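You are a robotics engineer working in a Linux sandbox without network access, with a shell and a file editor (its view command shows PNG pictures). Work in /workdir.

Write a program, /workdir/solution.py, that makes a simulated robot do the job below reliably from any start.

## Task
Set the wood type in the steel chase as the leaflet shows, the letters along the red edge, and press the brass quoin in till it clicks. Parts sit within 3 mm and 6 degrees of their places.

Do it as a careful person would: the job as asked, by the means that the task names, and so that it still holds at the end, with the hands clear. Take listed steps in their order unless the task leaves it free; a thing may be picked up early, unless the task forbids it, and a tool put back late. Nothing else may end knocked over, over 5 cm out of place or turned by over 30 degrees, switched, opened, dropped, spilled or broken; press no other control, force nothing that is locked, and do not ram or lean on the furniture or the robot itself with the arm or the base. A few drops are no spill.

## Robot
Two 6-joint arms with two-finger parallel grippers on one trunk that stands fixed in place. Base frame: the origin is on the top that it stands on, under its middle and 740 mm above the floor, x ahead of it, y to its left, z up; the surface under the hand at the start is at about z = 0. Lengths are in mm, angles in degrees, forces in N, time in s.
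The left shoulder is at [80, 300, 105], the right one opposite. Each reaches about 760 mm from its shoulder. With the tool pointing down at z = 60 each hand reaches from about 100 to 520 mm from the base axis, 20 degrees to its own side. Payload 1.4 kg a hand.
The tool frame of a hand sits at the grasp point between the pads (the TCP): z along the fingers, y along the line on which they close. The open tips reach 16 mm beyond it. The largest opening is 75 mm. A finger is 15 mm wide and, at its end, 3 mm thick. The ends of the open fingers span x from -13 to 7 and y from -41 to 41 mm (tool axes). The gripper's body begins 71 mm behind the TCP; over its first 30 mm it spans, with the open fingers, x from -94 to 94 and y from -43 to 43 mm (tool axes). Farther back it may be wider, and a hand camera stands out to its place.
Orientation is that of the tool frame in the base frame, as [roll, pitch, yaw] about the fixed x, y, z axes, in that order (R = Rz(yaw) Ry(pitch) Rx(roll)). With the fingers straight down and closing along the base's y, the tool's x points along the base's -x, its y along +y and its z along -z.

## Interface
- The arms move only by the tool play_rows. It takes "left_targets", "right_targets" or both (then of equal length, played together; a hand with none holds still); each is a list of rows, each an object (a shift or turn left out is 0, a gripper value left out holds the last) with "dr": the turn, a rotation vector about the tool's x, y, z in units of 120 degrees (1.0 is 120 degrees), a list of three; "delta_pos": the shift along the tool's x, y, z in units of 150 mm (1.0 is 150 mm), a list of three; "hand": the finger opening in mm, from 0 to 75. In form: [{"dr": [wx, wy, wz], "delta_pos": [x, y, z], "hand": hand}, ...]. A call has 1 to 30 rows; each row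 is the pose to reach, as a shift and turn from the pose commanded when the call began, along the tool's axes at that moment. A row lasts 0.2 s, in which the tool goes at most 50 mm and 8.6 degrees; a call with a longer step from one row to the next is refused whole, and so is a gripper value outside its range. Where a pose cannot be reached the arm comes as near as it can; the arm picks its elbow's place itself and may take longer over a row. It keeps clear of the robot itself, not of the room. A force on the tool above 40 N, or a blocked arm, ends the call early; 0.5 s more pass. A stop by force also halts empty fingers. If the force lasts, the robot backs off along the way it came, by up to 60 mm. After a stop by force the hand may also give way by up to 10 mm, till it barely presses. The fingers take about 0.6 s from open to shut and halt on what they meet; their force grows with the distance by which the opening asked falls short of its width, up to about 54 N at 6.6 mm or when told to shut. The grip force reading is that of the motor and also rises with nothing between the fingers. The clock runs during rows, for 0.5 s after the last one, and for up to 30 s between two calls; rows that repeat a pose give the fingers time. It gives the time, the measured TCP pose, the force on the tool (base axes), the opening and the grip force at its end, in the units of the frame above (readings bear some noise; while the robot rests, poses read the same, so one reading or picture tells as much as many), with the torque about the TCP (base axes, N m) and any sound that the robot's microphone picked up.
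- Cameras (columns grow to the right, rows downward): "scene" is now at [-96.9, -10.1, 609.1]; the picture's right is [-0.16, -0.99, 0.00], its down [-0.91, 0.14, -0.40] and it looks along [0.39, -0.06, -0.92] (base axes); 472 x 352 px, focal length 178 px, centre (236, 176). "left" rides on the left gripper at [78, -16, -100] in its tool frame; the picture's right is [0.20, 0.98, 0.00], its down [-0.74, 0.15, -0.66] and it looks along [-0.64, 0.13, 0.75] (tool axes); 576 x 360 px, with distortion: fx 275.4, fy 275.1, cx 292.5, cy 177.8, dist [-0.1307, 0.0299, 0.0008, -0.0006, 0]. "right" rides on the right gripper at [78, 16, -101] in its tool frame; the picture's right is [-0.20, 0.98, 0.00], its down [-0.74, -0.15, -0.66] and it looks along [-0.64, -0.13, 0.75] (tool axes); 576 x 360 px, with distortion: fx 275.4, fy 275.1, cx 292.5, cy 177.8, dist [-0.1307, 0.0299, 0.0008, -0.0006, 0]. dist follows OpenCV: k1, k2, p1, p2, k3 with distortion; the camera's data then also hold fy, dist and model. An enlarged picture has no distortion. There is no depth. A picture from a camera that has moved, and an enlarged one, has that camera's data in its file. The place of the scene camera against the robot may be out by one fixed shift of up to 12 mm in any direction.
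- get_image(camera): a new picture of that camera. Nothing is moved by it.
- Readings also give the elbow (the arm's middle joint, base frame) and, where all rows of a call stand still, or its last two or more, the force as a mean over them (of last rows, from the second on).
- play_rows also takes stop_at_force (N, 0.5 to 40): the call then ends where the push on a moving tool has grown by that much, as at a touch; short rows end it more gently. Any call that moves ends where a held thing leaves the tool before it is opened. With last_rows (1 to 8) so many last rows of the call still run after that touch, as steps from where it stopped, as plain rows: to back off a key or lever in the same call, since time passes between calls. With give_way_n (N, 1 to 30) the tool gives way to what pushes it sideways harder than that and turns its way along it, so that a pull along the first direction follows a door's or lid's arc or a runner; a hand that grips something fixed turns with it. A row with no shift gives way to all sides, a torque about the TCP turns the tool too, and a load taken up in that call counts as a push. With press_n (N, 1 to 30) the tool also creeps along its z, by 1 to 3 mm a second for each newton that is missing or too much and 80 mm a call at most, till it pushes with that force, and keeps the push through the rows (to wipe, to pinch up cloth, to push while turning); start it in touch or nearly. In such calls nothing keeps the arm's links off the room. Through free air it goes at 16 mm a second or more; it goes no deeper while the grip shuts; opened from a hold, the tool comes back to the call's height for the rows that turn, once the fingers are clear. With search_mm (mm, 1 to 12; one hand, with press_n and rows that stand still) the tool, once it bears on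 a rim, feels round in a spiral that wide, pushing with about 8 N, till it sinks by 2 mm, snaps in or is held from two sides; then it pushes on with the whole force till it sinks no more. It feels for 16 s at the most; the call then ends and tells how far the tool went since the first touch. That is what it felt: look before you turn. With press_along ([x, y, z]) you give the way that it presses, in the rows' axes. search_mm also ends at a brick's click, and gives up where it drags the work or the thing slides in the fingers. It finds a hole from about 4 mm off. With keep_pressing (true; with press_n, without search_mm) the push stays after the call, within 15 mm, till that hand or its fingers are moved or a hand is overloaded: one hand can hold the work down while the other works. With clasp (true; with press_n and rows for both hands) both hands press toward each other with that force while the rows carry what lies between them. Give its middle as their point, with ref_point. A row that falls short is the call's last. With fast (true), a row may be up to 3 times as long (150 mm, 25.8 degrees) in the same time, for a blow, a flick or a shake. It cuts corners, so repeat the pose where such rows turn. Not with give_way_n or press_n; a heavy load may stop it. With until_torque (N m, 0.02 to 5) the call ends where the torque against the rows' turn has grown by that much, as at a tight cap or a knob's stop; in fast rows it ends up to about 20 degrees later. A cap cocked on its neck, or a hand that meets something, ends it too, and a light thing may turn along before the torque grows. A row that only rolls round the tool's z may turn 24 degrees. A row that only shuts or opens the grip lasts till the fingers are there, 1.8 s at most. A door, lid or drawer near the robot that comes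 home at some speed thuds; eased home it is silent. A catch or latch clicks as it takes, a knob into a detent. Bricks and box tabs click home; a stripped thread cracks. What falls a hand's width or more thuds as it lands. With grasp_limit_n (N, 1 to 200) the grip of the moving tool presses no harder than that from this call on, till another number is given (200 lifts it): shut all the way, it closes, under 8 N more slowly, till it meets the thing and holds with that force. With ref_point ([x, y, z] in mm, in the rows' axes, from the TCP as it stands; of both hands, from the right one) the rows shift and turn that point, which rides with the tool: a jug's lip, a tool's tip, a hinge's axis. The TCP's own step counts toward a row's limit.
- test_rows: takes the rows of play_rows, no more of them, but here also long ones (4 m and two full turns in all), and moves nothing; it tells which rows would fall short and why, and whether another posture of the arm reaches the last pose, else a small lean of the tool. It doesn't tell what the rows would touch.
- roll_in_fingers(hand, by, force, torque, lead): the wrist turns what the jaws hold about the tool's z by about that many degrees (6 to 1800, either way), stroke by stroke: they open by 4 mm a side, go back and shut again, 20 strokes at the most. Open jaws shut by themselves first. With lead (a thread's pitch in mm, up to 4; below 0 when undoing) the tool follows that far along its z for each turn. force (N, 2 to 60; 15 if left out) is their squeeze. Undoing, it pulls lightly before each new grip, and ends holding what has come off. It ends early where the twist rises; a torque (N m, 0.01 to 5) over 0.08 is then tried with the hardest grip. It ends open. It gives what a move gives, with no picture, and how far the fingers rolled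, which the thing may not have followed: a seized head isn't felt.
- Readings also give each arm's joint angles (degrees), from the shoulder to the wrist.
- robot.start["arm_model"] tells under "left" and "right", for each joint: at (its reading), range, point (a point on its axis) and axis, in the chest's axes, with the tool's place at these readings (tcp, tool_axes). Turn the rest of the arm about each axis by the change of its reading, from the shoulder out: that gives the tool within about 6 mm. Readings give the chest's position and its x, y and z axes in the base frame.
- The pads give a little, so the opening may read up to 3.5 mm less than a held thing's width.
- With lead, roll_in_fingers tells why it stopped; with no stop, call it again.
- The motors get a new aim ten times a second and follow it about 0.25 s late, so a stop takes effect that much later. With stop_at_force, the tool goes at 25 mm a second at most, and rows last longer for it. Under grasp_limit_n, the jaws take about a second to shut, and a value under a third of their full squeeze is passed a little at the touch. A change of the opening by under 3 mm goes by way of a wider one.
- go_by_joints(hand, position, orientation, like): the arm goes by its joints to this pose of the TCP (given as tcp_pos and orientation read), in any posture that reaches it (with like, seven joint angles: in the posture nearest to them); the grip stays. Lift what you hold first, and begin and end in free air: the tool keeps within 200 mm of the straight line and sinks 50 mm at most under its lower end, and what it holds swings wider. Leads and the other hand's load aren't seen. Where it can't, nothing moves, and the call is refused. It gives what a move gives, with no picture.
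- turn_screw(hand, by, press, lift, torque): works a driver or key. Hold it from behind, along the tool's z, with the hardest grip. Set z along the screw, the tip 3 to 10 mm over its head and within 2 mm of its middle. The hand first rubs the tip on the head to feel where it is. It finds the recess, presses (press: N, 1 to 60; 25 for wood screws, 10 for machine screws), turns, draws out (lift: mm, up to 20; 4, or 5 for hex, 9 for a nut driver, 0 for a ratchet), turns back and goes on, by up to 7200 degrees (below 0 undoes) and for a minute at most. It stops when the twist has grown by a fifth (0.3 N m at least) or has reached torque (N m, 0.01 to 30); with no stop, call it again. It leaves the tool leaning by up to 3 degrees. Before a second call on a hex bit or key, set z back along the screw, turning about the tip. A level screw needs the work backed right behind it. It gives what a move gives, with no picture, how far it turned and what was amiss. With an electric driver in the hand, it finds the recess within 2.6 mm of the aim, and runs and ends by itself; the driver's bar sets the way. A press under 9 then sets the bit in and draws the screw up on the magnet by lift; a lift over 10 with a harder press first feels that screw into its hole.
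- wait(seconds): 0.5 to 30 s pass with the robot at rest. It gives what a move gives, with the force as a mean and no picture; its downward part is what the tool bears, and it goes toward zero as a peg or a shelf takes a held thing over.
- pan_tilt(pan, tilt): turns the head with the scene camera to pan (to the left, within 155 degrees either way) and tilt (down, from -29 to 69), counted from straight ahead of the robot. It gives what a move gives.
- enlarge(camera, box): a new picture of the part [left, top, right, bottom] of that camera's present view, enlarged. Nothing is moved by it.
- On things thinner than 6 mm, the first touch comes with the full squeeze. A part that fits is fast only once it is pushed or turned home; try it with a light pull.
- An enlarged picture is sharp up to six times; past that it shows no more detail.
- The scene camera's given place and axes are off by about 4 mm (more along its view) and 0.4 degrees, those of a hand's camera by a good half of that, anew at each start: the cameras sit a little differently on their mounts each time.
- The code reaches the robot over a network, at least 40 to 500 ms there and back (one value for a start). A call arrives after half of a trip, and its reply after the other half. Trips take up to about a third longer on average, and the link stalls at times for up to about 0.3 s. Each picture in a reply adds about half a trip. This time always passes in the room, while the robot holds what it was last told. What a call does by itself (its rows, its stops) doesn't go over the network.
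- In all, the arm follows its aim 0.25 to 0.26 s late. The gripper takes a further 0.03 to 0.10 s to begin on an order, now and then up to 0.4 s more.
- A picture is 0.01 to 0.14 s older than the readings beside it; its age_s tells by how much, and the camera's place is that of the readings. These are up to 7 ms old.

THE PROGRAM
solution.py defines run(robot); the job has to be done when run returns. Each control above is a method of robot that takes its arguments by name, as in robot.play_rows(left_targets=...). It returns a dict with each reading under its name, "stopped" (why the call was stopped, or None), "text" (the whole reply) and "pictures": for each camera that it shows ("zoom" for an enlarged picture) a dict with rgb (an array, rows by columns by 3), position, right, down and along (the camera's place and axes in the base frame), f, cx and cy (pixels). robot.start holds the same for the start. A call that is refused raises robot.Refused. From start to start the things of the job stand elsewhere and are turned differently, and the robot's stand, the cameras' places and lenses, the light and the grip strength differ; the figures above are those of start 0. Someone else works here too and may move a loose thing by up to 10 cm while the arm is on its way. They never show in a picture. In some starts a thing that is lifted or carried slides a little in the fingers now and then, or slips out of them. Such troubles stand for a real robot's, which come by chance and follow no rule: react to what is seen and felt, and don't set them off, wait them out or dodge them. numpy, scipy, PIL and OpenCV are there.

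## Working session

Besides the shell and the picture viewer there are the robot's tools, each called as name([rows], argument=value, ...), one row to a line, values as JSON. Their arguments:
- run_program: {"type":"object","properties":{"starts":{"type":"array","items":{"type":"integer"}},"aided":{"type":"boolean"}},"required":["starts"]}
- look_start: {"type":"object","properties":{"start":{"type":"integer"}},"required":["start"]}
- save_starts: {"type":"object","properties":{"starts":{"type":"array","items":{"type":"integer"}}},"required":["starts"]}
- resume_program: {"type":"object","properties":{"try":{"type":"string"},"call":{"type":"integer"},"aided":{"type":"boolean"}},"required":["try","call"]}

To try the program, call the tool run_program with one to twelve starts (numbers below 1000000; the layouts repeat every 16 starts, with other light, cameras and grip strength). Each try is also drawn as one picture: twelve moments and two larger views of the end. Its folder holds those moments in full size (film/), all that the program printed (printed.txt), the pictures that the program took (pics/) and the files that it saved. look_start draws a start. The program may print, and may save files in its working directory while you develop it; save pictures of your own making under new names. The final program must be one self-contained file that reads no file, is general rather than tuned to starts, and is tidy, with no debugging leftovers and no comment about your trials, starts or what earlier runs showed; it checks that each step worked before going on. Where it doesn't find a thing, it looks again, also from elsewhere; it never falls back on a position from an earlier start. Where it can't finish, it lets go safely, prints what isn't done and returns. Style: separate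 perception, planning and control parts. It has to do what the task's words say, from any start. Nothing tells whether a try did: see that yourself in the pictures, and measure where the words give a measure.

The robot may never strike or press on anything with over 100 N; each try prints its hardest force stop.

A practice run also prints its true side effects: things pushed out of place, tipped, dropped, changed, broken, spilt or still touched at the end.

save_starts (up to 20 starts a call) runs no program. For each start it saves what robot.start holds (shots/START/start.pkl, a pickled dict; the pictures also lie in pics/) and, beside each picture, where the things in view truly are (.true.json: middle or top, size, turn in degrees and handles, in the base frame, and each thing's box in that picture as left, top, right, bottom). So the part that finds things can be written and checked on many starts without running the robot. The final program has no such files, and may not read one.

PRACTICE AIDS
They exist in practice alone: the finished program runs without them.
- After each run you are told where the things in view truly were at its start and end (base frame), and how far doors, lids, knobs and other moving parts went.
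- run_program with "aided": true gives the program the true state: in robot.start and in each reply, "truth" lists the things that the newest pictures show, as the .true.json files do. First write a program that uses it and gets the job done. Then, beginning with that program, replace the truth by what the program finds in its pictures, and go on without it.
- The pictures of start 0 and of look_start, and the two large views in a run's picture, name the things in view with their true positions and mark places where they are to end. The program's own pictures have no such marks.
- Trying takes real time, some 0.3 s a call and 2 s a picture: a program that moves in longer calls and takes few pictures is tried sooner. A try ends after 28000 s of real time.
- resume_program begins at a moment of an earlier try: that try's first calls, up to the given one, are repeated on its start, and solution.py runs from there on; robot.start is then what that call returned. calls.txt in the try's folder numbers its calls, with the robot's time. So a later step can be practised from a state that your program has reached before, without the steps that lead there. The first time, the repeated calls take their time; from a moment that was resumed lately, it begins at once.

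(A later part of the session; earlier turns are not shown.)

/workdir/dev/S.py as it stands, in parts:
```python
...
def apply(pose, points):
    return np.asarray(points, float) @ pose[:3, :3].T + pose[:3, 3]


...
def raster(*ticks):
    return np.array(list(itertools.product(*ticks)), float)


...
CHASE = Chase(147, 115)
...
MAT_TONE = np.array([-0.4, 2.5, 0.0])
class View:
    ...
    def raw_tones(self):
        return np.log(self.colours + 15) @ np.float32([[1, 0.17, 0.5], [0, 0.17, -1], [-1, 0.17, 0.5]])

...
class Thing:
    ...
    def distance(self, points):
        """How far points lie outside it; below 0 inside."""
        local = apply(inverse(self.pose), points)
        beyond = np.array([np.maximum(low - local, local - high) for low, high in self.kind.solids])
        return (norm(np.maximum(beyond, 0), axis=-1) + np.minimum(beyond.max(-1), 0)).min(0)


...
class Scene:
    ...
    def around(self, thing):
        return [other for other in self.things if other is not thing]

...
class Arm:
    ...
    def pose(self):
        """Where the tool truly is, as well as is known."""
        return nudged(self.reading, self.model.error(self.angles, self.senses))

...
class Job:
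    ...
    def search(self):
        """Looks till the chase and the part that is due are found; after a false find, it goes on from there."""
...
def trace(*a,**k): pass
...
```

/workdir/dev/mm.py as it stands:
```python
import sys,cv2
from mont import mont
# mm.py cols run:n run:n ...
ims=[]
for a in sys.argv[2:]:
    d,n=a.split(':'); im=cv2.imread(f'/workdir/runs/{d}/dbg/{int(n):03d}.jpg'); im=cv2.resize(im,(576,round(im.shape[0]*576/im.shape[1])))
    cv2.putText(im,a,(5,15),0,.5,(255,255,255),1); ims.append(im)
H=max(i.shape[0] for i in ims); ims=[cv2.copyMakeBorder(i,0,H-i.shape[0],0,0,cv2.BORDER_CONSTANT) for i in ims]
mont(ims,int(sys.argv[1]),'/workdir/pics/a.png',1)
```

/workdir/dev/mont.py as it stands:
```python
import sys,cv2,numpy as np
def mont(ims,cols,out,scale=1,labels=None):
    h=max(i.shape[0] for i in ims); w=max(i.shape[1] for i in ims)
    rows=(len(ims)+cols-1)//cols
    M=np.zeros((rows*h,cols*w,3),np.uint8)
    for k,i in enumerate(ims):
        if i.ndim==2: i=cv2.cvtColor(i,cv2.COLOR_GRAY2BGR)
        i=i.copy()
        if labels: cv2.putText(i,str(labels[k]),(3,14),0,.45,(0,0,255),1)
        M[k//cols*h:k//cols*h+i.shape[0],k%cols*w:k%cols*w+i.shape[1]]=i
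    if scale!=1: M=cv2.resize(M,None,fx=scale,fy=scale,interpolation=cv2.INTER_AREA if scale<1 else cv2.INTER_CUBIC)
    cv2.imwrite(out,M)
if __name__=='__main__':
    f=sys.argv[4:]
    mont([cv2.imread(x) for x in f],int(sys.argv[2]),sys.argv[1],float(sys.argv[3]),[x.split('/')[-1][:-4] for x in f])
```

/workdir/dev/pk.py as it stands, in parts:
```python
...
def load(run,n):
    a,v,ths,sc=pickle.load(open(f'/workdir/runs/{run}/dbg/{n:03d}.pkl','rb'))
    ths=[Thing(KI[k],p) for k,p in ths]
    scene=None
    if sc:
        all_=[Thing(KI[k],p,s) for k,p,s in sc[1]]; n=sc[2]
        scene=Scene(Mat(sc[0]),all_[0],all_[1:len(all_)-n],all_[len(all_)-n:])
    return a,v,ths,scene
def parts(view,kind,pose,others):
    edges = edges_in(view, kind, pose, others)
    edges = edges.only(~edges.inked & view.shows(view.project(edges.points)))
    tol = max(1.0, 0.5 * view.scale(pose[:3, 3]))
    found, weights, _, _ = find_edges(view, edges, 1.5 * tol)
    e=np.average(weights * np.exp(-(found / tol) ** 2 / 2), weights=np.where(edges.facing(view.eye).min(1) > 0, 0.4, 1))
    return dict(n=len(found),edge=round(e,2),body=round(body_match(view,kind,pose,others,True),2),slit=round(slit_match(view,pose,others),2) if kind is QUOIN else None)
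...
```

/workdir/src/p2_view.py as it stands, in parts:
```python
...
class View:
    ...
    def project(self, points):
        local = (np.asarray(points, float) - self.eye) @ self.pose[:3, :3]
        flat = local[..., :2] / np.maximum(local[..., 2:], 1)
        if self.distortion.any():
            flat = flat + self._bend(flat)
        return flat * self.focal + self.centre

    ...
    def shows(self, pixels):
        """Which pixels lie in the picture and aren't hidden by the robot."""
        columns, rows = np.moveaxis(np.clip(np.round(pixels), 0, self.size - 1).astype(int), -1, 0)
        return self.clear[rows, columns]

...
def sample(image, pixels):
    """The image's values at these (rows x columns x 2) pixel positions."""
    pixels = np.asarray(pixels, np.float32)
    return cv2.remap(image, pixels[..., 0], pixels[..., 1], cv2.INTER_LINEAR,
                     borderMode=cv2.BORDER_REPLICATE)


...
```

run_program(starts=[85,82])

```text
start 85: the program ran to its end; ended at 446 s after 400 calls; force stops 0; side effects: ty o2 is still touched; picture: runs/038_start85/film.png
truly, at the start (base frame, mm): letter y block middle [112.0, -131.0, 12.0], turned -46.0 degrees; letter k block middle [237.0, 217.0, 18.0], turned 174.0 degrees; letter o block middle [166.0, -131.0, 18.0], turned 21.0 degrees; letter o block middle [444.0, 172.0, 18.0], turned -73.0 degrees; letter p block middle [151.0, 146.0, 15.0], turned -82.0 degrees; letter s block middle [367.0, -291.0, 18.0], turned 7.0 degrees; bat block middle [291.0, -149.0, 18.0], turned -143.0 degrees; word block middle [430.0, 98.0, 18.0], turned 133.0 degrees; pumpkin block middle [197.0, -351.0, 18.0], turned -144.0 degrees; spacing strip middle [324.0, 345.0, 15.0], turned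 -121.0 degrees; spacing strip middle [408.0, 20.0, 15.0], turned -29.0 degrees; spring quoin middle [280.0, 99.0, 16.0], turned -172.0 degrees; type project board middle [315.0, -5.0, 3.0], turned -90.0 degrees; steel chase middle [265.0, -5.0, 12.0], turned -90.0 degrees; type leaflet middle [582.0, 1.0, 133.0], turned -90.0 degrees
truly, at the end (base frame, mm): letter y block middle [295.0, 44.0, 21.0], turned -90.0 degrees; letter k block middle [294.0, 21.0, 21.0], turned -90.0 degrees; letter o block middle [382.0, -183.0, 56.0], turned -59.0 degrees; letter o block middle [444.0, 172.0, 18.0], turned -72.0 degrees; letter p block middle [151.0, 146.0, 15.0], turned -82.0 degrees; letter s block middle [367.0, -291.0, 18.0], turned 7.0 degrees; bat block middle [291.0, -149.0, 18.0], turned -142.0 degrees; word block middle [430.0, 98.0, 18.0], turned 134.0 degrees; spacing strip middle [324.0, 345.0, 15.0], turned -120.0 degrees; spacing strip middle [408.0, 20.0, 15.0], turned -29.0 degrees; spring quoin middle [280.0, 99.0, 16.0], turned -172.0 degrees; type project board middle [315.0, -5.0, 3.0], turned -90.0 degrees; steel chase middle [265.0, -5.0, 12.0], turned -90.0 degrees; type leaflet middle [582.0, 1.0, 133.0], turned -90.0 degrees
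Going on after this: the chase isn't where it was.
Going on after this: the chase isn't where it was.
Going on after this: the chase isn't where it was.
Going on after this: the chase isn't where it was.
The K and its row couldn't be made sure of.
Going on after this: the chase isn't where it was.
The K and its row couldn't be made sure of.
Going on after this: the chase isn't where it was.
The K and its row couldn't be made sure of.
limit
calls 400 cpu 39 MB 529

start 82: the program ran to its end; ended at 485 s after 400 calls; force stops 0; side effects: none; picture: runs/038_start82/film.png
truly, at the start (base frame, mm): letter y block middle [266.0, -288.0, 18.0], turned 27.0 degrees; letter k block middle [262.0, 213.0, 18.0], turned -52.0 degrees; letter o block middle [158.0, -101.0, 16.0], turned -49.0 degrees; letter o block middle [182.0, 231.0, 18.0], turned -104.0 degrees; letter p block middle [365.0, 112.0, 18.0], turned -170.0 degrees; letter s block middle [107.0, -129.0, 12.0], turned -63.0 degrees; bat block middle [112.0, 33.0, 12.0], turned 25.0 degrees; word block middle [451.0, -17.0, 18.0], turned 82.0 degrees; pumpkin block middle [444.0, -93.0, 18.0], turned 172.0 degrees; spacing strip middle [383.0, 208.0, 15.0], turned 136.0 degrees; spacing strip middle [136.0, -207.0, 13.0], turned 27.0 degrees; spring quoin middle [301.0, 353.0, 16.0], turned -174.0 degrees; type project board middle [315.0, -5.0, 3.0], turned -90.0 degrees; steel chase middle [265.0, -5.0, 12.0], turned -90.0 degrees; type leaflet middle [590.0, -5.0, 133.0], turned -90.0 degrees
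truly, at the end (base frame, mm): letter y block middle [296.0, 44.0, 21.0], turned -90.0 degrees; letter k block middle [296.0, 22.0, 21.0], turned -90.0 degrees; letter o block middle [296.0, 1.0, 21.0], turned -90.0 degrees; letter o block middle [296.0, -19.0, 21.0], turned -90.0 degrees; letter p block middle [296.0, -38.0, 21.0], turned -90.0 degrees; letter s block middle [296.0, -57.0, 21.0], turned -90.0 degrees; bat block middle [259.0, 37.0, 21.0], turned -90.0 degrees; word block middle [451.0, -17.0, 18.0], turned 82.0 degrees; pumpkin block middle [444.0, -93.0, 18.0], turned 172.0 degrees; spacing strip middle [383.0, 208.0, 15.0], turned 136.0 degrees; spacing strip middle [278.0, -5.0, 18.0], turned -90.0 degrees; spring quoin middle [301.0, 353.0, 16.0], turned -174.0 degrees; type leaflet middle [590.0, -5.0, 133.0], turned -90.0 degrees; type project board middle [315.0, -5.0, 3.0], turned -90.0 degrees; steel chase middle [265.0, -5.0, 12.0], turned -90.0 degrees
limit
calls 400 cpu 33 MB 527
```

```bash
cd /workdir; grep -n -E "chase|TROUBLE|NOT LOC|check|== move" runs/038_start85/trace.txt | cut -c1-130 | head -50; echo; grep -n -B8 -A3 TROUBLE runs/038_start82/trace.txt | cut -c1-150 | head -50
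```

```text
21:[40] == move Y [ 126. -129.   10.] left set 3.8 lean 0 0.0 
25:[47] == move Y [ 126. -129.   10.] right set 4.3 lean 0 0.0 
29:[54] == move Y [ 126. -129.   10.] left [378. 237.  16.] 6.8 lean 10 0 
41:[83] == move Y [379. 236.  16.] left set 2.0 lean 0 0.0 
48:[95] chase 0.7 [ 0.12 -0.02 -0.   -0.    0.   -0.02] #6
56:[109] chase 0.7 [ 0.07  0.02 -0.   -0.    0.    0.04] #8
57:[110] check Y 0.93 [ 0.  -0.3  0.   0.  -0.1 -0.3] #9
60:[110] == move K [250. 219.  16.] left [378. 217.  16.] 6.9 lean 0 0 
71:[128] == move K [379. 216.  16.] left set 2.1 lean 0 0.0 
78:[140] chase 0.72 [-0.01  0.16 -0.   -0.   -0.   -0.11] #13
86:[155] chase 0.71 [-0.02 -0.09 -0.   -0.   -0.    0.09] #15
87:[156] check K 0.92 [ 0.8 -1.9  0.  -0.  -0.1 -0.5] #16
90:[156] == move O [ 180. -129.   16.] right set 2.7 lean 0 0.0 
96:[172] look right NOT LOCATED 
97:[172] chase 0.04 [-0.57  3.22 -0.    0.   -0.   -0.86] #18
98:[172] TROUBLE the chase isn't where it was 
105:[186] chase 0.81 [-0.16  0.35 -0.    0.   -0.   -0.06] #20
110:[187] == move O [ 398. -183.   16.] right set 2.5 lean 0 0.0 
117:[200] chase 0.06 [ 0.11 -0.31  0.    0.    0.   -0.03] #23
118:[200] TROUBLE the chase isn't where it was 
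125:[216] chase 0.82 [ 0.06  0.03 -0.    0.   -0.    0.06] #25
130:[217] == move O [ 398. -183.   16.] right set 2.5 lean 0 0.0 
137:[229] chase 0.41 [ 0.05 -0.19  0.    0.    0.    0.04] #28
138:[229] TROUBLE the chase isn't where it was 
145:[243] chase 0.81 [-0.06  0.05 -0.    0.   -0.   -0.03] #30
150:[244] == move O [ 399. -185.   16.] right [ 398. -123.   16.] 7.1 lean 10 0 
161:[269] == move O [ 397. -122.   16.] right set 2.5 lean 0 0.0 
168:[281] chase 0.08 [ 0.08 -0.17  0.   -0.   -0.    0.12] #35
169:[281] TROUBLE the chase isn't where it was 
176:[292] == move O [ 398. -183.   16.] right [ 398. -183.   16.] 7.2 lean 10 0 
187:[315] == move O [ 398. -184.   16.] right set 2.6 lean 0 0.0 
194:[327] chase 0.08 [ 0.1  -0.28  0.    0.   -0.   -0.  ] #40
195:[327] TROUBLE the chase isn't where it was 
202:[341] == move O [ 397. -184.   16.] right [ 398. -123.   16.] 7.3 lean 10 0 
213:[362] == move O [ 397. -124.   16.] right set 2.5 lean 0 0.0 
220:[376] chase 0.06 [ 0.11 -0.23  0.    0.   -0.    0.09] #45
221:[376] TROUBLE the chase isn't where it was 
228:[388] == move O [ 398. -184.   16.] right [ 398. -183.   16.] 7.3 lean 0 0 
```

```bash
cd /workdir; python3 dev/mm.py 2 038_start85:18 038_start85:23 038_start85:28 038_start85:20; cat dev/pk.py; sed -n 1,140p src/p2_view.py
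```

```text
import sys,pickle; sys.path.insert(0,'/workdir/dev')
import dbg,S
from S import *
KI=dbg.KI
def load(run,n):
    a,v,ths,sc=pickle.load(open(f'/workdir/runs/{run}/dbg/{n:03d}.pkl','rb'))
    ths=[Thing(KI[k],p) for k,p in ths]
    scene=None
    if sc:
        all_=[Thing(KI[k],p,s) for k,p,s in sc[1]]; n=sc[2]
        scene=Scene(Mat(sc[0]),all_[0],all_[1:len(all_)-n],all_[len(all_)-n:])
    return a,v,ths,scene
def parts(view,kind,pose,others):
    edges = edges_in(view, kind, pose, others)
    edges = edges.only(~edges.inked & view.shows(view.project(edges.points)))
    tol = max(1.0, 0.5 * view.scale(pose[:3, 3]))
    found, weights, _, _ = find_edges(view, edges, 1.5 * tol)
    e=np.average(weights * np.exp(-(found / tol) ** 2 / 2), weights=np.where(edges.facing(view.eye).min(1) > 0, 0.4, 1))
    return dict(n=len(found),edge=round(e,2),body=round(body_match(view,kind,pose,others,True),2),slit=round(slit_match(view,pose,others),2) if kind is QUOIN else None)
def show(view,things,f='/workdir/pics/a.png',k=2,others=()):
    im=cv2.resize(np.clip(view.rgb[...,::-1],0,255).astype(np.uint8),None,fx=k,fy=k,interpolation=cv2.INTER_CUBIC)
    for i,th in enumerate(things):
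        for p in view.project(edges_in(view,th.kind,th.pose,[o for o in others if o is not th]).points):
            if abs(p).max()<5000: cv2.circle(im,tuple(np.round((p+.5)*k-.5).astype(int).tolist()),1,[(0,255,0),(0,0,255),(255,255,0)][i%3],-1)
    if f: cv2.imwrite(f,im)
    return im
# ======================================================================================
# Perception: pictures, and where they were taken
# ======================================================================================

MAT_TONE = np.array([-0.4, 2.5, 0.0])


class View:
    """A picture with its lens and the pose of its camera."""

    def __init__(self, picture):
        self.rgb = picture["rgb"]
        self.size = np.array(self.rgb.shape[1::-1])
        self.focal = np.array([picture["f"], picture.get("fy", picture["f"])])
        self.centre = np.array([picture["cx"], picture["cy"]]) - 0.5
        self.distortion = np.array(picture.get("dist", np.zeros(5)), float)
        axes = np.array([picture["right"], picture["down"], picture["along"]], float).T
        self.pose = pose_of(picture["position"], Rotation.from_matrix(axes).as_matrix())
        self.clear = np.pad(np.ones(self.size[::-1] - 4, bool), 2)

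    @property
    def eye(self):
        return self.pose[:3, 3]

    def _bend(self, flat):
        k1, k2, p1, p2, k3 = self.distortion
        x, y = flat[..., 0], flat[..., 1]
        r2 = np.minimum(x * x + y * y, 3)
        gain = r2 * (k1 + r2 * (k2 + r2 * k3))
        return np.stack([x * gain + 2 * p1 * x * y + p2 * (r2 + 2 * x * x),
                         y * gain + 2 * p2 * x * y + p1 * (r2 + 2 * y * y)], -1)

    def project(self, points):
        local = (np.asarray(points, float) - self.eye) @ self.pose[:3, :3]
        flat = local[..., :2] / np.maximum(local[..., 2:], 1)
        if self.distortion.any():
            flat = flat + self._bend(flat)
        return flat * self.focal + self.centre

    def rays(self, pixels):
        """Directions of pixels in the camera's own axes."""
        bent = flat = (np.asarray(pixels, float) - self.centre) / self.focal
        for _ in range(10 if self.distortion.any() else 0):
            flat = bent - self._bend(flat)
        return np.concatenate([flat, np.ones_like(flat[..., :1])], -1)

    def on_level(self, pixels, height):
        """Where the rays of pixels meet the level plane at that height."""
        rays = self.rays(pixels) @ self.pose[:3, :3].T
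        return self.eye + rays * (height - self.eye[2]) / np.minimum(rays[..., 2:], -1e-3)

    def shows(self, pixels):
        """Which pixels lie in the picture and aren't hidden by the robot."""
        columns, rows = np.moveaxis(np.clip(np.round(pixels), 0, self.size - 1).astype(int), -1, 0)
        return self.clear[rows, columns]

    def hide(self, points):
        """Marks the hull of these points as blocked from sight."""
        corners = np.clip(self.project(points), -9000, 9000).astype(np.int32)
        self.clear = cv2.fillConvexPoly(self.clear.astype(np.uint8), cv2.convexHull(corners), 0) > 0

    def scale(self, point):
        """Pixels per mm at that point."""
        return self.focal[0] / max((point - self.eye) @ self.pose[:3, 2], 1)

    @cached_property
    def colours(self):
        return cv2.GaussianBlur(self.rgb.astype(np.float32), (0, 0), 0.7)

    @cached_property
    def raw_tones(self):
        return np.log(self.colours + 15) @ np.float32([[1, 0.17, 0.5], [0, 0.17, -1], [-1, 0.17, 0.5]])

    @cached_property
    def cast(self):
        """The colour cast, as judged by the mat."""
        few = self.raw_tones[::3, ::3].reshape(-1, 3)
        cool = few[(few[:, 0] < -0.12) & (few[:, 1] > 2.1)]
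        return np.float32((np.median(cool, 0) - MAT_TONE) * [1, 0, 1]) if len(cool) > 0.02 * len(few) else 0

    @cached_property
    def tones(self):
        """Warmth, lightness and purpleness."""
        return self.raw_tones - self.cast

    @cached_property
    def blue(self):
        return is_blue(self.tones)


def match_exposure(tiles, whole):
    """Gives enlarged parts of a picture the exposure of the whole."""
    for tile in tiles:
        small = cv2.resize(tile.rgb, (40, 30), interpolation=cv2.INTER_AREA)
        pixels = (np.dstack(np.meshgrid(np.arange(40), np.arange(30))) + 0.5) * tile.size / [40, 30]
        wanted = sample(whole.colours, tile.rays(pixels)[..., :2] * whole.focal + whole.centre)
        fair = np.maximum(small, wanted).max(2) < 235
        if fair.sum() > 20:
            tile.rgb = tile.rgb * np.float32(wanted[fair].mean(0) / small[fair].mean(0))


def top_view(views, low, high, height, scale):
    """Views from one eye, pieced together as a picture of the level area from low to high."""
    eye = views[0].eye
    columns, rows = ((np.array(high) - low)[::-1] * scale).astype(int)
    top = View({"rgb": np.zeros((rows, columns, 3), np.float32), "f": (eye[2] - height) * scale,
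                "cx": (high[1] - eye[1]) * scale, "cy": (high[0] - eye[0]) * scale,
                "position": eye, "right": -EY, "down": -EX, "along": -EZ})
    ground = top.on_level(np.dstack(np.meshgrid(np.arange(columns), np.arange(rows))), height)
    shown = np.zeros((rows, columns), bool)
    for view in views:
        corners = view.size * box_corners([0, 0], [1, 1])
        reached = np.clip(top.project(view.on_level(corners, height)), 0, top.size).astype(int)
        (left, upper), (right, lower) = (reached.min(0), reached.max(0)) if len(views) > 1 else ((0, 0), top.size)
        if left < right and upper < lower:
            area = np.s_[upper:lower, left:right]
            pixels = view.project(ground[area])
            taken = view.shows(pixels)
            painted = taken | ~shown[area] & ((pixels >= 0) & (pixels < view.size)).all(2)
            top.rgb[area][painted] = sample(view.rgb, pixels)[painted]
            shown[area] |= taken
    top.clear &= shown
    return top


def sample(image, pixels):
    """The image's values at these (rows x columns x 2) pixel positions."""
    pixels = np.asarray(pixels, np.float32)
    return cv2.remap(image, pixels[..., 0], pixels[..., 1], cv2.INTER_LINEAR,
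                     borderMode=cv2.BORDER_REPLICATE)


def is_blue(tones):
    return tones[..., 0] < MAT_TONE[0] / 2


def finger_point(view, y):
    """The point of the finger that ends near this y, in a view that is posed in tool axes."""
    ys, zs = np.arange(y - 12, y + 12, 0.1), np.arange(2, 32, 0.1)
    pixels = view.project(np.stack(np.broadcast_arrays(APEX[0], ys[None], zs[:, None]), -1))
```

View /workdir/pics/a.png

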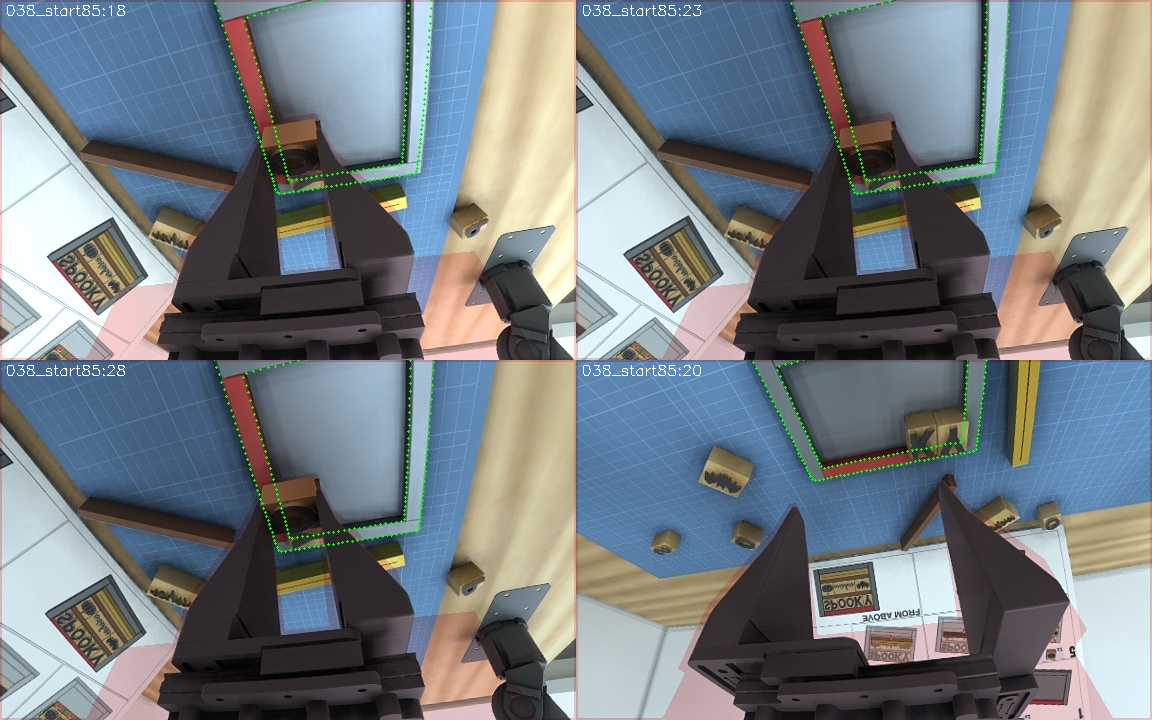

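```bash
cd /workdir; sed -n 140,313p src/p2_view.py; cat > dev/t42.py <<'E'
from pk import *
np.set_printoptions(suppress=True,precision=2)
for n in (18,23,28,20,6):
    a,v,ths,sc=load('038_start85',n); ch=ths[0]
    def tone(P):
        px=v.project(P)[None]; ok=v.shows(px[0]); return np.percentile(sample(v.raw_tones,px)[0][ok],[10,50,90],axis=0).T[[0,1,2]].ravel()
    g=apply(sc.mat.pose,raster(range(-140,141,10),range(-390,391,10),[0])); g=g[np.min([t.distance(g) for t in sc.things],0)>10]
    print(n,parts(v,CHASE,ch.pose,sc.around(sc.chase)),'cast',v.cast,'\n  mat',tone(g),'\n  bars',tone(apply(ch.pose,CHASE.bulk)))
E
cd dev; python3 t42.py
```

```text
    pixels = view.project(np.stack(np.broadcast_arrays(APEX[0], ys[None], zs[:, None]), -1))
    light = sample(view.colours[..., 2], pixels)
    dark = light < (np.percentile(light, 2) + np.median(light[-80:])) / 2
    if not dark[0].any():
        return None
    patches = cv2.connectedComponents(np.uint8(dark))[1]
    finger = patches == np.bincount(patches[0][dark[0]]).argmax()
    last = np.flatnonzero(np.r_[99, finger.sum(1)] > 12)[-1] - 1
    beyond = is_blue(sample(view.tones, pixels))[last + 5:]
    if last < 30 or finger[last - 20].sum() > 75 or not beyond.size or beyond.mean() < 0.9:
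        return None
    return np.array([APEX[0], ys[np.nonzero(finger[last - 6:last])[1]].mean(), zs[last]])


def mount_from_fingers(view, opening):
    """The camera's pose in the tool frame, shifted till the open fingers show where they are."""
    apart = opening + 2 * APEX[1]
    points = [finger_point(view, side * apart / 2) for side in (-1, 1)]
    if any(point is None for point in points):
        return None
    rays = unit(np.array(points) - view.eye)
    lengths, misfit, _, _ = np.linalg.lstsq(rays.T * [-1, 1], apart * EY, rcond=None)
    shift = APEX * [1, 0, 1] - view.eye - lengths @ rays / 2
    return shifted(view.pose, shift) if misfit[0] < 1.5 and norm(shift) < 10 else None


def grid_lines(view):
    """Rays to points on the mat's light lines, and the planes through the eye that hold them."""
    image = cv2.GaussianBlur(view.rgb.astype(np.float32), (0, 0), 1.0)
    on_mat = cv2.erode((view.blue & view.clear).astype(np.uint8), np.ones((7, 7)), borderValue=0) > 0
    grey = np.log(image.mean(2) + 5)
    gx, gy, gxx, gyy, gxy = (cv2.Sobel(grey, cv2.CV_32F, dx, dy, scale=2 ** (dx + dy) / 16)
                             for dx, dy in ((1, 0), (0, 1), (2, 0), (0, 2), (1, 1)))
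    root = np.hypot((gxx - gyy) / 2, gxy)
    across, along = (gxx + gyy) / 2 - root, (gxx + gyy) / 2 + root
    angle = np.arctan2(cv2.GaussianBlur(-gxy, (0, 0), 1.5), cv2.GaussianBlur((gyy - gxx) / 2, (0, 0), 1.5)) / 2
    offset = -(gx * np.cos(angle) + gy * np.sin(angle)) / np.minimum(across, -1e-6)
    found = on_mat & (across < -0.006) & (np.abs(offset) < 0.6) & (np.abs(along) < -0.5 * across)
    normals = np.stack([np.cos(angle[found]), np.sin(angle[found])], 1)
    pixels = np.argwhere(found)[:, ::-1] + offset[found][:, None] * normals
    if len(pixels) < 50:
        return np.zeros((0, 3)), np.zeros((0, 3))
    tangents, tree = normals[:, ::-1] * [-1, 1], cKDTree(pixels)
    for span in (4, 9):
        (miss_a, a), (miss_b, b) = tree.query(pixels + span * tangents), tree.query(pixels - span * tangents)
        met = np.maximum(miss_a, miss_b) < 1.3
        tangents = np.where(met[:, None], unit(pixels[a] - pixels[b]), tangents)
    rays = view.rays(pixels[met])
    return rays, unit(np.cross(rays, view.rays((pixels + tangents)[met])))


def square_to_grid(rotation, planes):
    """Turns the camera till the lines run along the axes; tells for each line the axis it crosses."""
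    for tolerance in (0.15, 0.1, 0.07, 0.05, 0.03, 0.02, 0.02, 0.02):
        normals = planes @ rotation.T
        crosses = (np.abs(normals[:, 1]) > np.abs(normals[:, 0])).astype(int)
        directions = np.eye(3)[1 - crosses]
        misfit = (normals * directions).sum(1)
        slope = np.cross(normals, directions)
        weighted = slope.T / (1 + (misfit / tolerance) ** 2) ** 2
        rotation = turn(np.degrees(-np.linalg.solve(weighted @ slope + 0.05 * np.eye(3), weighted @ misfit))) @ rotation
    return rotation, crosses, np.abs(misfit) < 0.08


def grid_guesses(rotation, eye, rays, crosses):
    """Camera poses near this one at which the lines fall into step with the grid, best first."""
    few = slice(None, None, len(rays) // 500 + 1)
    rays, crosses = rays[few], crosses[few]
    heights = eye[2] + np.arange(-18, 18.1, 0.4)
    guesses = []
    for lean in itertools.product((-0.5, 0, 0.5), repeat=2):
        leaned = turn(np.r_[lean, 0] * min(1, 200 / eye[2])) @ rotation
        flat = rays @ leaned.T
        flat = flat[:, :2] / -flat[:, 2:]
        weight = np.exp(-((flat - np.median(flat, 0)) ** 2).sum(1) / 0.6)
        beat = np.stack([np.exp(2j * np.pi / GRID * np.outer(heights, flat[crosses == k, k]).astype(np.float32))
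                         @ weight[crosses == k] for k in (0, 1)], 1)
        best = np.abs(beat).sum(1).argmax()
        position = np.r_[-np.angle(beat[best]) * GRID / (2 * np.pi), heights[best]]
        guesses.append((np.abs(beat[best]).sum(), pose_of(position, leaned)))
    return [pose for _, pose in sorted(guesses, key=lambda guess: -guess[0])]


def lock_to_grid(camera, rays, crosses, focal):
    """Refines a camera pose on the grid; gives it with its information and the share of lines met."""
    axes = np.eye(3)[crosses]
    for tolerance in (3, 2, 1.5, 1, 0.7, 0.5, 0.4, 0.4):
        world = rays @ camera[:3, :3].T
        reach = (world * axes).sum(1) / -world[:, 2]
        gradient = camera[2, 3] * (axes + reach[:, None] * EZ) / -world[:, 2:]
        mm_per_pixel = norm(gradient, axis=1) / focal
        misfit = ((camera[crosses, 3] + camera[2, 3] * reach + GRID / 2) % GRID - GRID / 2) / mm_per_pixel
        slope = np.c_[axes[:, :2], reach, np.radians(np.cross(world, gradient))] / mm_per_pixel[:, None]
        weighted = slope.T / (1 + (misfit / tolerance) ** 2) ** 2
        information = weighted @ slope + 1e-3 * np.eye(6)
        camera = nudged(camera, -np.linalg.solve(information, weighted @ misfit))
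    share = min(np.mean(np.abs(misfit[crosses == k]) < 0.8) for k in (0, 1))
    return camera, information, share


def locate_on_grid(views, grid):
    """The true pose of the camera that took these views, to the nearest grid cell of its given
    pose; None where too little of the mat shows. grid is the frame of a crossing of lines."""
    rays, planes = (np.vstack(each) for each in zip(*map(grid_lines, views)))
    given = inverse(grid) @ views[0].pose
    below = (rays @ given[:3, :3].T)[:, 2] < -0.4 * norm(rays, axis=1)
    few = slice(None, None, int(below.sum()) // 12000 + 1)
    rays, planes = rays[below][few], planes[below][few]
    if len(rays) < 400:
        return None
    rotation, crosses, straight = square_to_grid(given[:3, :3], planes)
    rays, crosses = rays[straight], crosses[straight]
    if min(np.sum(crosses == 0), np.sum(crosses == 1)) < 120:
        return None
    for guess in grid_guesses(rotation, given[:3, 3], rays, crosses)[:4]:
        camera, information, share = lock_to_grid(guess, rays, crosses, views[0].focal[0])
        if share > 0.8 and np.linalg.inv(information)[2, 2] < 0.5 ** 2:
            middle = np.median(rays, 0)
            spots = [pose[:3, 3] - pose[:3, :3] @ middle * pose[2, 3] / (pose[2, :3] @ middle)
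                     for pose in (given, camera)]
            return grid @ shifted(camera, np.round((spots[0] - spots[1]) / GRID) * GRID)
    return None


@dataclass
class Mat:
    """The cutting mat; its pose is that of the middle of its top, where two lines cross."""
    pose: np.ndarray

    def inset(self, points):
        """How far inside the mat's border points lie."""
        return (MAT_SIZE / 2 - np.abs(apply(inverse(self.pose), points)[..., :2])).min(-1)

    @property
    def corners(self):
        return apply(self.pose, box_corners([*-MAT_SIZE / 2, 0], [*MAT_SIZE / 2, 0]))

    def borders_near(self, point, reach):
        """The outward directions of the borders within reach of a point."""
        local = apply(inverse(self.pose), point)
        inset = MAT_SIZE / 2 - np.abs(local[:2])
        return [self.pose[:3, k] * np.sign(local[k]) for k in (0, 1) if abs(inset[k]) < reach and inset.min() > -reach]


def sight_mat(whole):
    """Roughly the pose of the mat in a whole picture of the table; None where it doesn't show."""
    rough = top_view([whole], *TABLE, MAT_TOP, 0.25)
    blue = cv2.morphologyEx((rough.blue & rough.clear).astype(np.uint8), cv2.MORPH_OPEN, np.ones((7, 7)))
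    if blue.sum() < 2000:
        return None
    spots = rough.on_level(np.argwhere(blue)[:, ::-1], MAT_TOP)
    middle, _, angle = cv2.minAreaRect(spots[:, :2].astype(np.float32))
    return pose_of([*middle, MAT_TOP], turn(EZ * ((angle + 45) % 90 - 45)))


def find_mat(whole, tiles, grid):
    """The mat that was sighted at the pose grid, from a whole picture and its enlarged tiles.
    These views get their true pose."""
    camera = locate_on_grid(tiles, grid)
    if camera is None:
        return None
    central = whole.project(grid[:3, 3])
    whole.pose = camera
    drift = grid[:3, 3] - whole.on_level(central, MAT_TOP)
    grid, camera = shifted(grid, drift), shifted(camera, drift)
    for view in (whole, *tiles):
        view.pose = camera
    fine = top_view(tiles, *TABLE, MAT_TOP, 0.5)
    cells = np.dstack(np.meshgrid(np.arange(-30, 30) + 0.5, np.arange(-65, 65) + 0.5, [0], indexing="ij"))
    pixels = fine.project(apply(grid, GRID * cells))
    votes = (np.where(is_blue(sample(fine.tones, pixels)), 1, -0.3) * fine.shows(pixels)).astype(np.float32)
    cover = cv2.matchTemplate(votes, np.ones((MAT_SIZE / GRID).astype(int), np.float32), cv2.TM_CCORR)
    corner = GRID * (cells[np.unravel_index(cover.argmax(), cover.shape)][:2] - 0.5)
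    return Mat(grid @ pose_of([*(corner + MAT_SIZE / 2), 0]))
18 {'n': 138, 'edge': np.float64(0.45), 'body': np.float64(0.28), 'slit': None} cast [ 0.15  0.   -0.02] 
  mat [-0.58 -0.56 -0.36  2.41  2.53  2.64 -0.04 -0.03 -0.02] 
  bars [-0.23 -0.19  0.72  2.4   2.69  2.79 -0.02 -0.02  0.37]
23 {'n': 136, 'edge': np.float64(0.72), 'body': np.float64(0.29), 'slit': None} cast [ 0.13 -0.   -0.02] 
  mat [-0.55 -0.53 -0.47  2.39  2.5   2.61 -0.04 -0.03 -0.01] 
  bars [-0.23 -0.19  0.72  2.34  2.64  2.74 -0.02 -0.02  0.37]
28 {'n': 136, 'edge': np.float64(0.71), 'body': np.float64(0.76), 'slit': None} cast [-0.02 -0.   -0.02] 
  mat [-0.56 -0.53 -0.45  2.36  2.47  2.58 -0.04 -0.03 -0.01] 
  bars [-0.23 -0.19  0.72  2.31  2.62  2.71 -0.02 -0.02  0.37]
20 {'n': 137, 'edge': np.float64(0.81), 'body': 1, 'slit': None} cast [-0.16 -0.   -0.03] 
  mat [-0.57 -0.55 -0.52  2.45  2.52  2.59 -0.04 -0.03 -0.02] 
  bars [-0.18 -0.16  0.78  2.29  2.46  2.5  -0.02 -0.02  0.39]
6 {'n': 175, 'edge': np.float64(0.7), 'body': 1, 'slit': None} cast [-0.03 -0.   -0.  ] 
  mat [-0.43 -0.41 -0.37  2.39  2.49  2.56 -0.01 -0.    0.01] 
  bars [-0.07 -0.05  0.92  2.28  2.48  2.6   0.    0.01  0.41]
```

```bash
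cd /workdir; ls shots | tr '\n' ' '; cat > dev/t43.py <<'E'
from pk import *
import glob,re,os
np.set_printoptions(suppress=True,precision=2,linewidth=200)
def new(v):
    few=v.raw_tones[::3,::3].reshape(-1,3); cool=few[(few[:,0]<-0.12)&(few[:,1]>2.1)]
    return np.median(cool[cool[:,0]<np.percentile(cool[:,0],10)+0.15],0)[0]
for d in sorted(glob.glob('/workdir/runs/03[1-8]_*')):
    if not os.path.exists(d+'/trace.txt'): continue
    out={}; side=None
    for l in open(d+'/trace.txt'):
        m=re.search(r'look (\w+)',l)
        if m: side=m.group(1)
        m=re.search(r'\] (chase|rival) .*#(\d+)',l)
        if not m: continue
        a,v,ths,sc=load(os.path.basename(d),int(m.group(2)))
        g=apply(sc.mat.pose,raster(range(-140,141,10),range(-390,391,10),[0])); g=g[np.min([t.distance(g) for t in sc.things],0)>10]
        px=v.project(g)[None]; ok=v.shows(px[0])&((g-v.eye)@v.pose[:3,2]>10)
        if ok.sum()<30: continue
        t=np.median(sample(v.raw_tones,px)[0][ok],0)
        out.setdefault(side,[]).append([*t,(v.cast+MAT_TONE)[0]-t[0],new(v)-t[0]])
    for s,o in out.items():
        o=np.array(o); print(os.path.basename(d)[-7:],s[0],len(o),'w',np.percentile(o[:,0],[0,50,100]),'p',np.percentile(o[:,2],[0,100]),'old err',np.percentile(o[:,3],[0,100]),'new',np.percentile(o[:,4],[0,100]))
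E
cd dev; python3 t43.py
```

```text
0 1 10 11 12 13 14 15 2 3 4 5 6 7 8 9 start64 r 37 w [-0.31 -0.3  -0.28] p [-0.01 -0.01] old err [-0.02 -0.01] new [-0.02 -0.01]
start64 l 2 w [-0.32 -0.32 -0.32] p [-0. -0.] old err [-0.03 -0.03] new [-0.03 -0.03]
start71 l 38 w [-0.51 -0.49 -0.48] p [-0.05 -0.04] old err [-0.03 -0.01] new [-0.03 -0.02]
start71 r 1 w [-0.35 -0.35 -0.35] p [-0.03 -0.03] old err [-0.01 -0.01] new [-0.02 -0.02]
start73 r 31 w [-0.37 -0.36 -0.34] p [-0.02 -0.02] old err [-0.02 -0.  ] new [-0.02 -0.  ]
start73 l 10 w [-0.37 -0.36 -0.35] p [-0.03 -0.03] old err [-0.03 -0.01] new [-0.03 -0.01]
start77 l 21 w [-0.34 -0.33 -0.31] p [-0.01 -0.01] old err [-0.03 -0.01] new [-0.03 -0.01]
start77 r 17 w [-0.35 -0.34 -0.33] p [-0.  0.] old err [-0.02 -0.01] new [-0.02 -0.01]
start86 r 37 w [-0.34 -0.33 -0.31] p [-0.01 -0.  ] old err [-0.03 -0.01] new [-0.03 -0.01]
start86 l 1 w [-0.31 -0.31 -0.31] p [-0.03 -0.03] old err [-0.02 -0.02] new [-0.02 -0.02]
start65 r 44 w [-0.41 -0.4  -0.38] p [-0.01 -0.01] old err [-0.02 -0.01] new [-0.02 -0.01]
start65 l 1 w [-0.4 -0.4 -0.4] p [-0.02 -0.02] old err [-0.03 -0.03] new [-0.03 -0.03]
start66 r 26 w [-0.3  -0.29 -0.28] p [-0.02 -0.02] old err [-0.02 -0.01] new [-0.02 -0.01]
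start66 l 15 w [-0.3  -0.29 -0.28] p [-0.03 -0.03] old err [-0.03 -0.01] new [-0.03 -0.01]
start68 l 46 w [-0.38 -0.37 -0.36] p [-0.01 -0.01] old err [-0.03 -0.01] new [-0.03 -0.01]
start72 l 47 w [-0.46 -0.45 -0.43] p [-0.02 -0.01] old err [-0.03 -0.01] new [-0.03 -0.01]
start72 r 3 w [-0.42 -0.42 -0.41] p [-0.02 -0.01] old err [-0.03 -0.03] new [-0.03 -0.03]
start74 r 37 w [-0.33 -0.31 -0.31] p [-0.02 -0.01] old err [-0.02 -0.01] new [-0.02 -0.01]
start74 l 5 w [-0.3  -0.29 -0.29] p [-0.01 -0.  ] old err [-0.02 -0.02] new [-0.02 -0.02]
start75 r 36 w [-0.49 -0.48 -0.47] p [-0. -0.] old err [-0.02 -0.  ] new [-0.02 -0.01]
start75 l 7 w [-0.4  -0.4  -0.39] p [0.   0.01] old err [-0.03 -0.02] new [-0.03 -0.02]
start76 r 1 w [-0.36 -0.36 -0.36] p [0.01 0.01] old err [-0.01 -0.01] new [-0.02 -0.02]
start78 r 40 w [-0.38 -0.36 -0.35] p [-0.01 -0.  ] old err [-0.02 -0.01] new [-0.02 -0.01]
start78 l 4 w [-0.42 -0.41 -0.41] p [-0.01 -0.01] old err [-0.02 -0.01] new [-0.02 -0.01]
start76 r 61 w [-0.4  -0.38  0.07] p [0.   0.01] old err [-0.46 -0.01] new [-0.46 -0.01]
start76 l 11 w [-0.38 -0.37 -0.35] p [-0.    0.01] old err [-0.03 -0.01] new [-0.03 -0.01]
start79 r 29 w [-0.3  -0.29 -0.28] p [-0.02 -0.01] old err [-0.02  0.  ] new [-0.02  0.  ]
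start79 l 35 w [-0.35 -0.33 -0.32] p [-0.03 -0.02] old err [-0.03 -0.01] new [-0.03 -0.01]
start80 r 29 w [-0.28 -0.28 -0.26] p [-0.01 -0.  ] old err [-0.02 -0.01] new [-0.02 -0.01]
start80 l 4 w [-0.31 -0.31 -0.31] p [-0.02 -0.02] old err [-0.02 -0.01] new [-0.02 -0.01]
start81 r 40 w [-0.26 -0.25 -0.24] p [-0.01 -0.01] old err [-0.03 -0.01] new [-0.03 -0.01]
start82 r 13 w [-0.33 -0.32 -0.3 ] p [0.01 0.02] old err [-0.02 -0.01] new [-0.02 -0.01]
start82 l 11 w [-0.35 -0.34 -0.34] p [-0.01 -0.01] old err [-0.02 -0.01] new [-0.02 -0.01]
start85 l 4 w [-0.41 -0.41 -0.41] p [-0. -0.] old err [-0.02 -0.02] new [-0.02 -0.02]
start85 r 9 w [-0.56 -0.53 -0.53] p [-0.03 -0.03] old err [-0.01  0.31] new [-0.03  0.  ]
```

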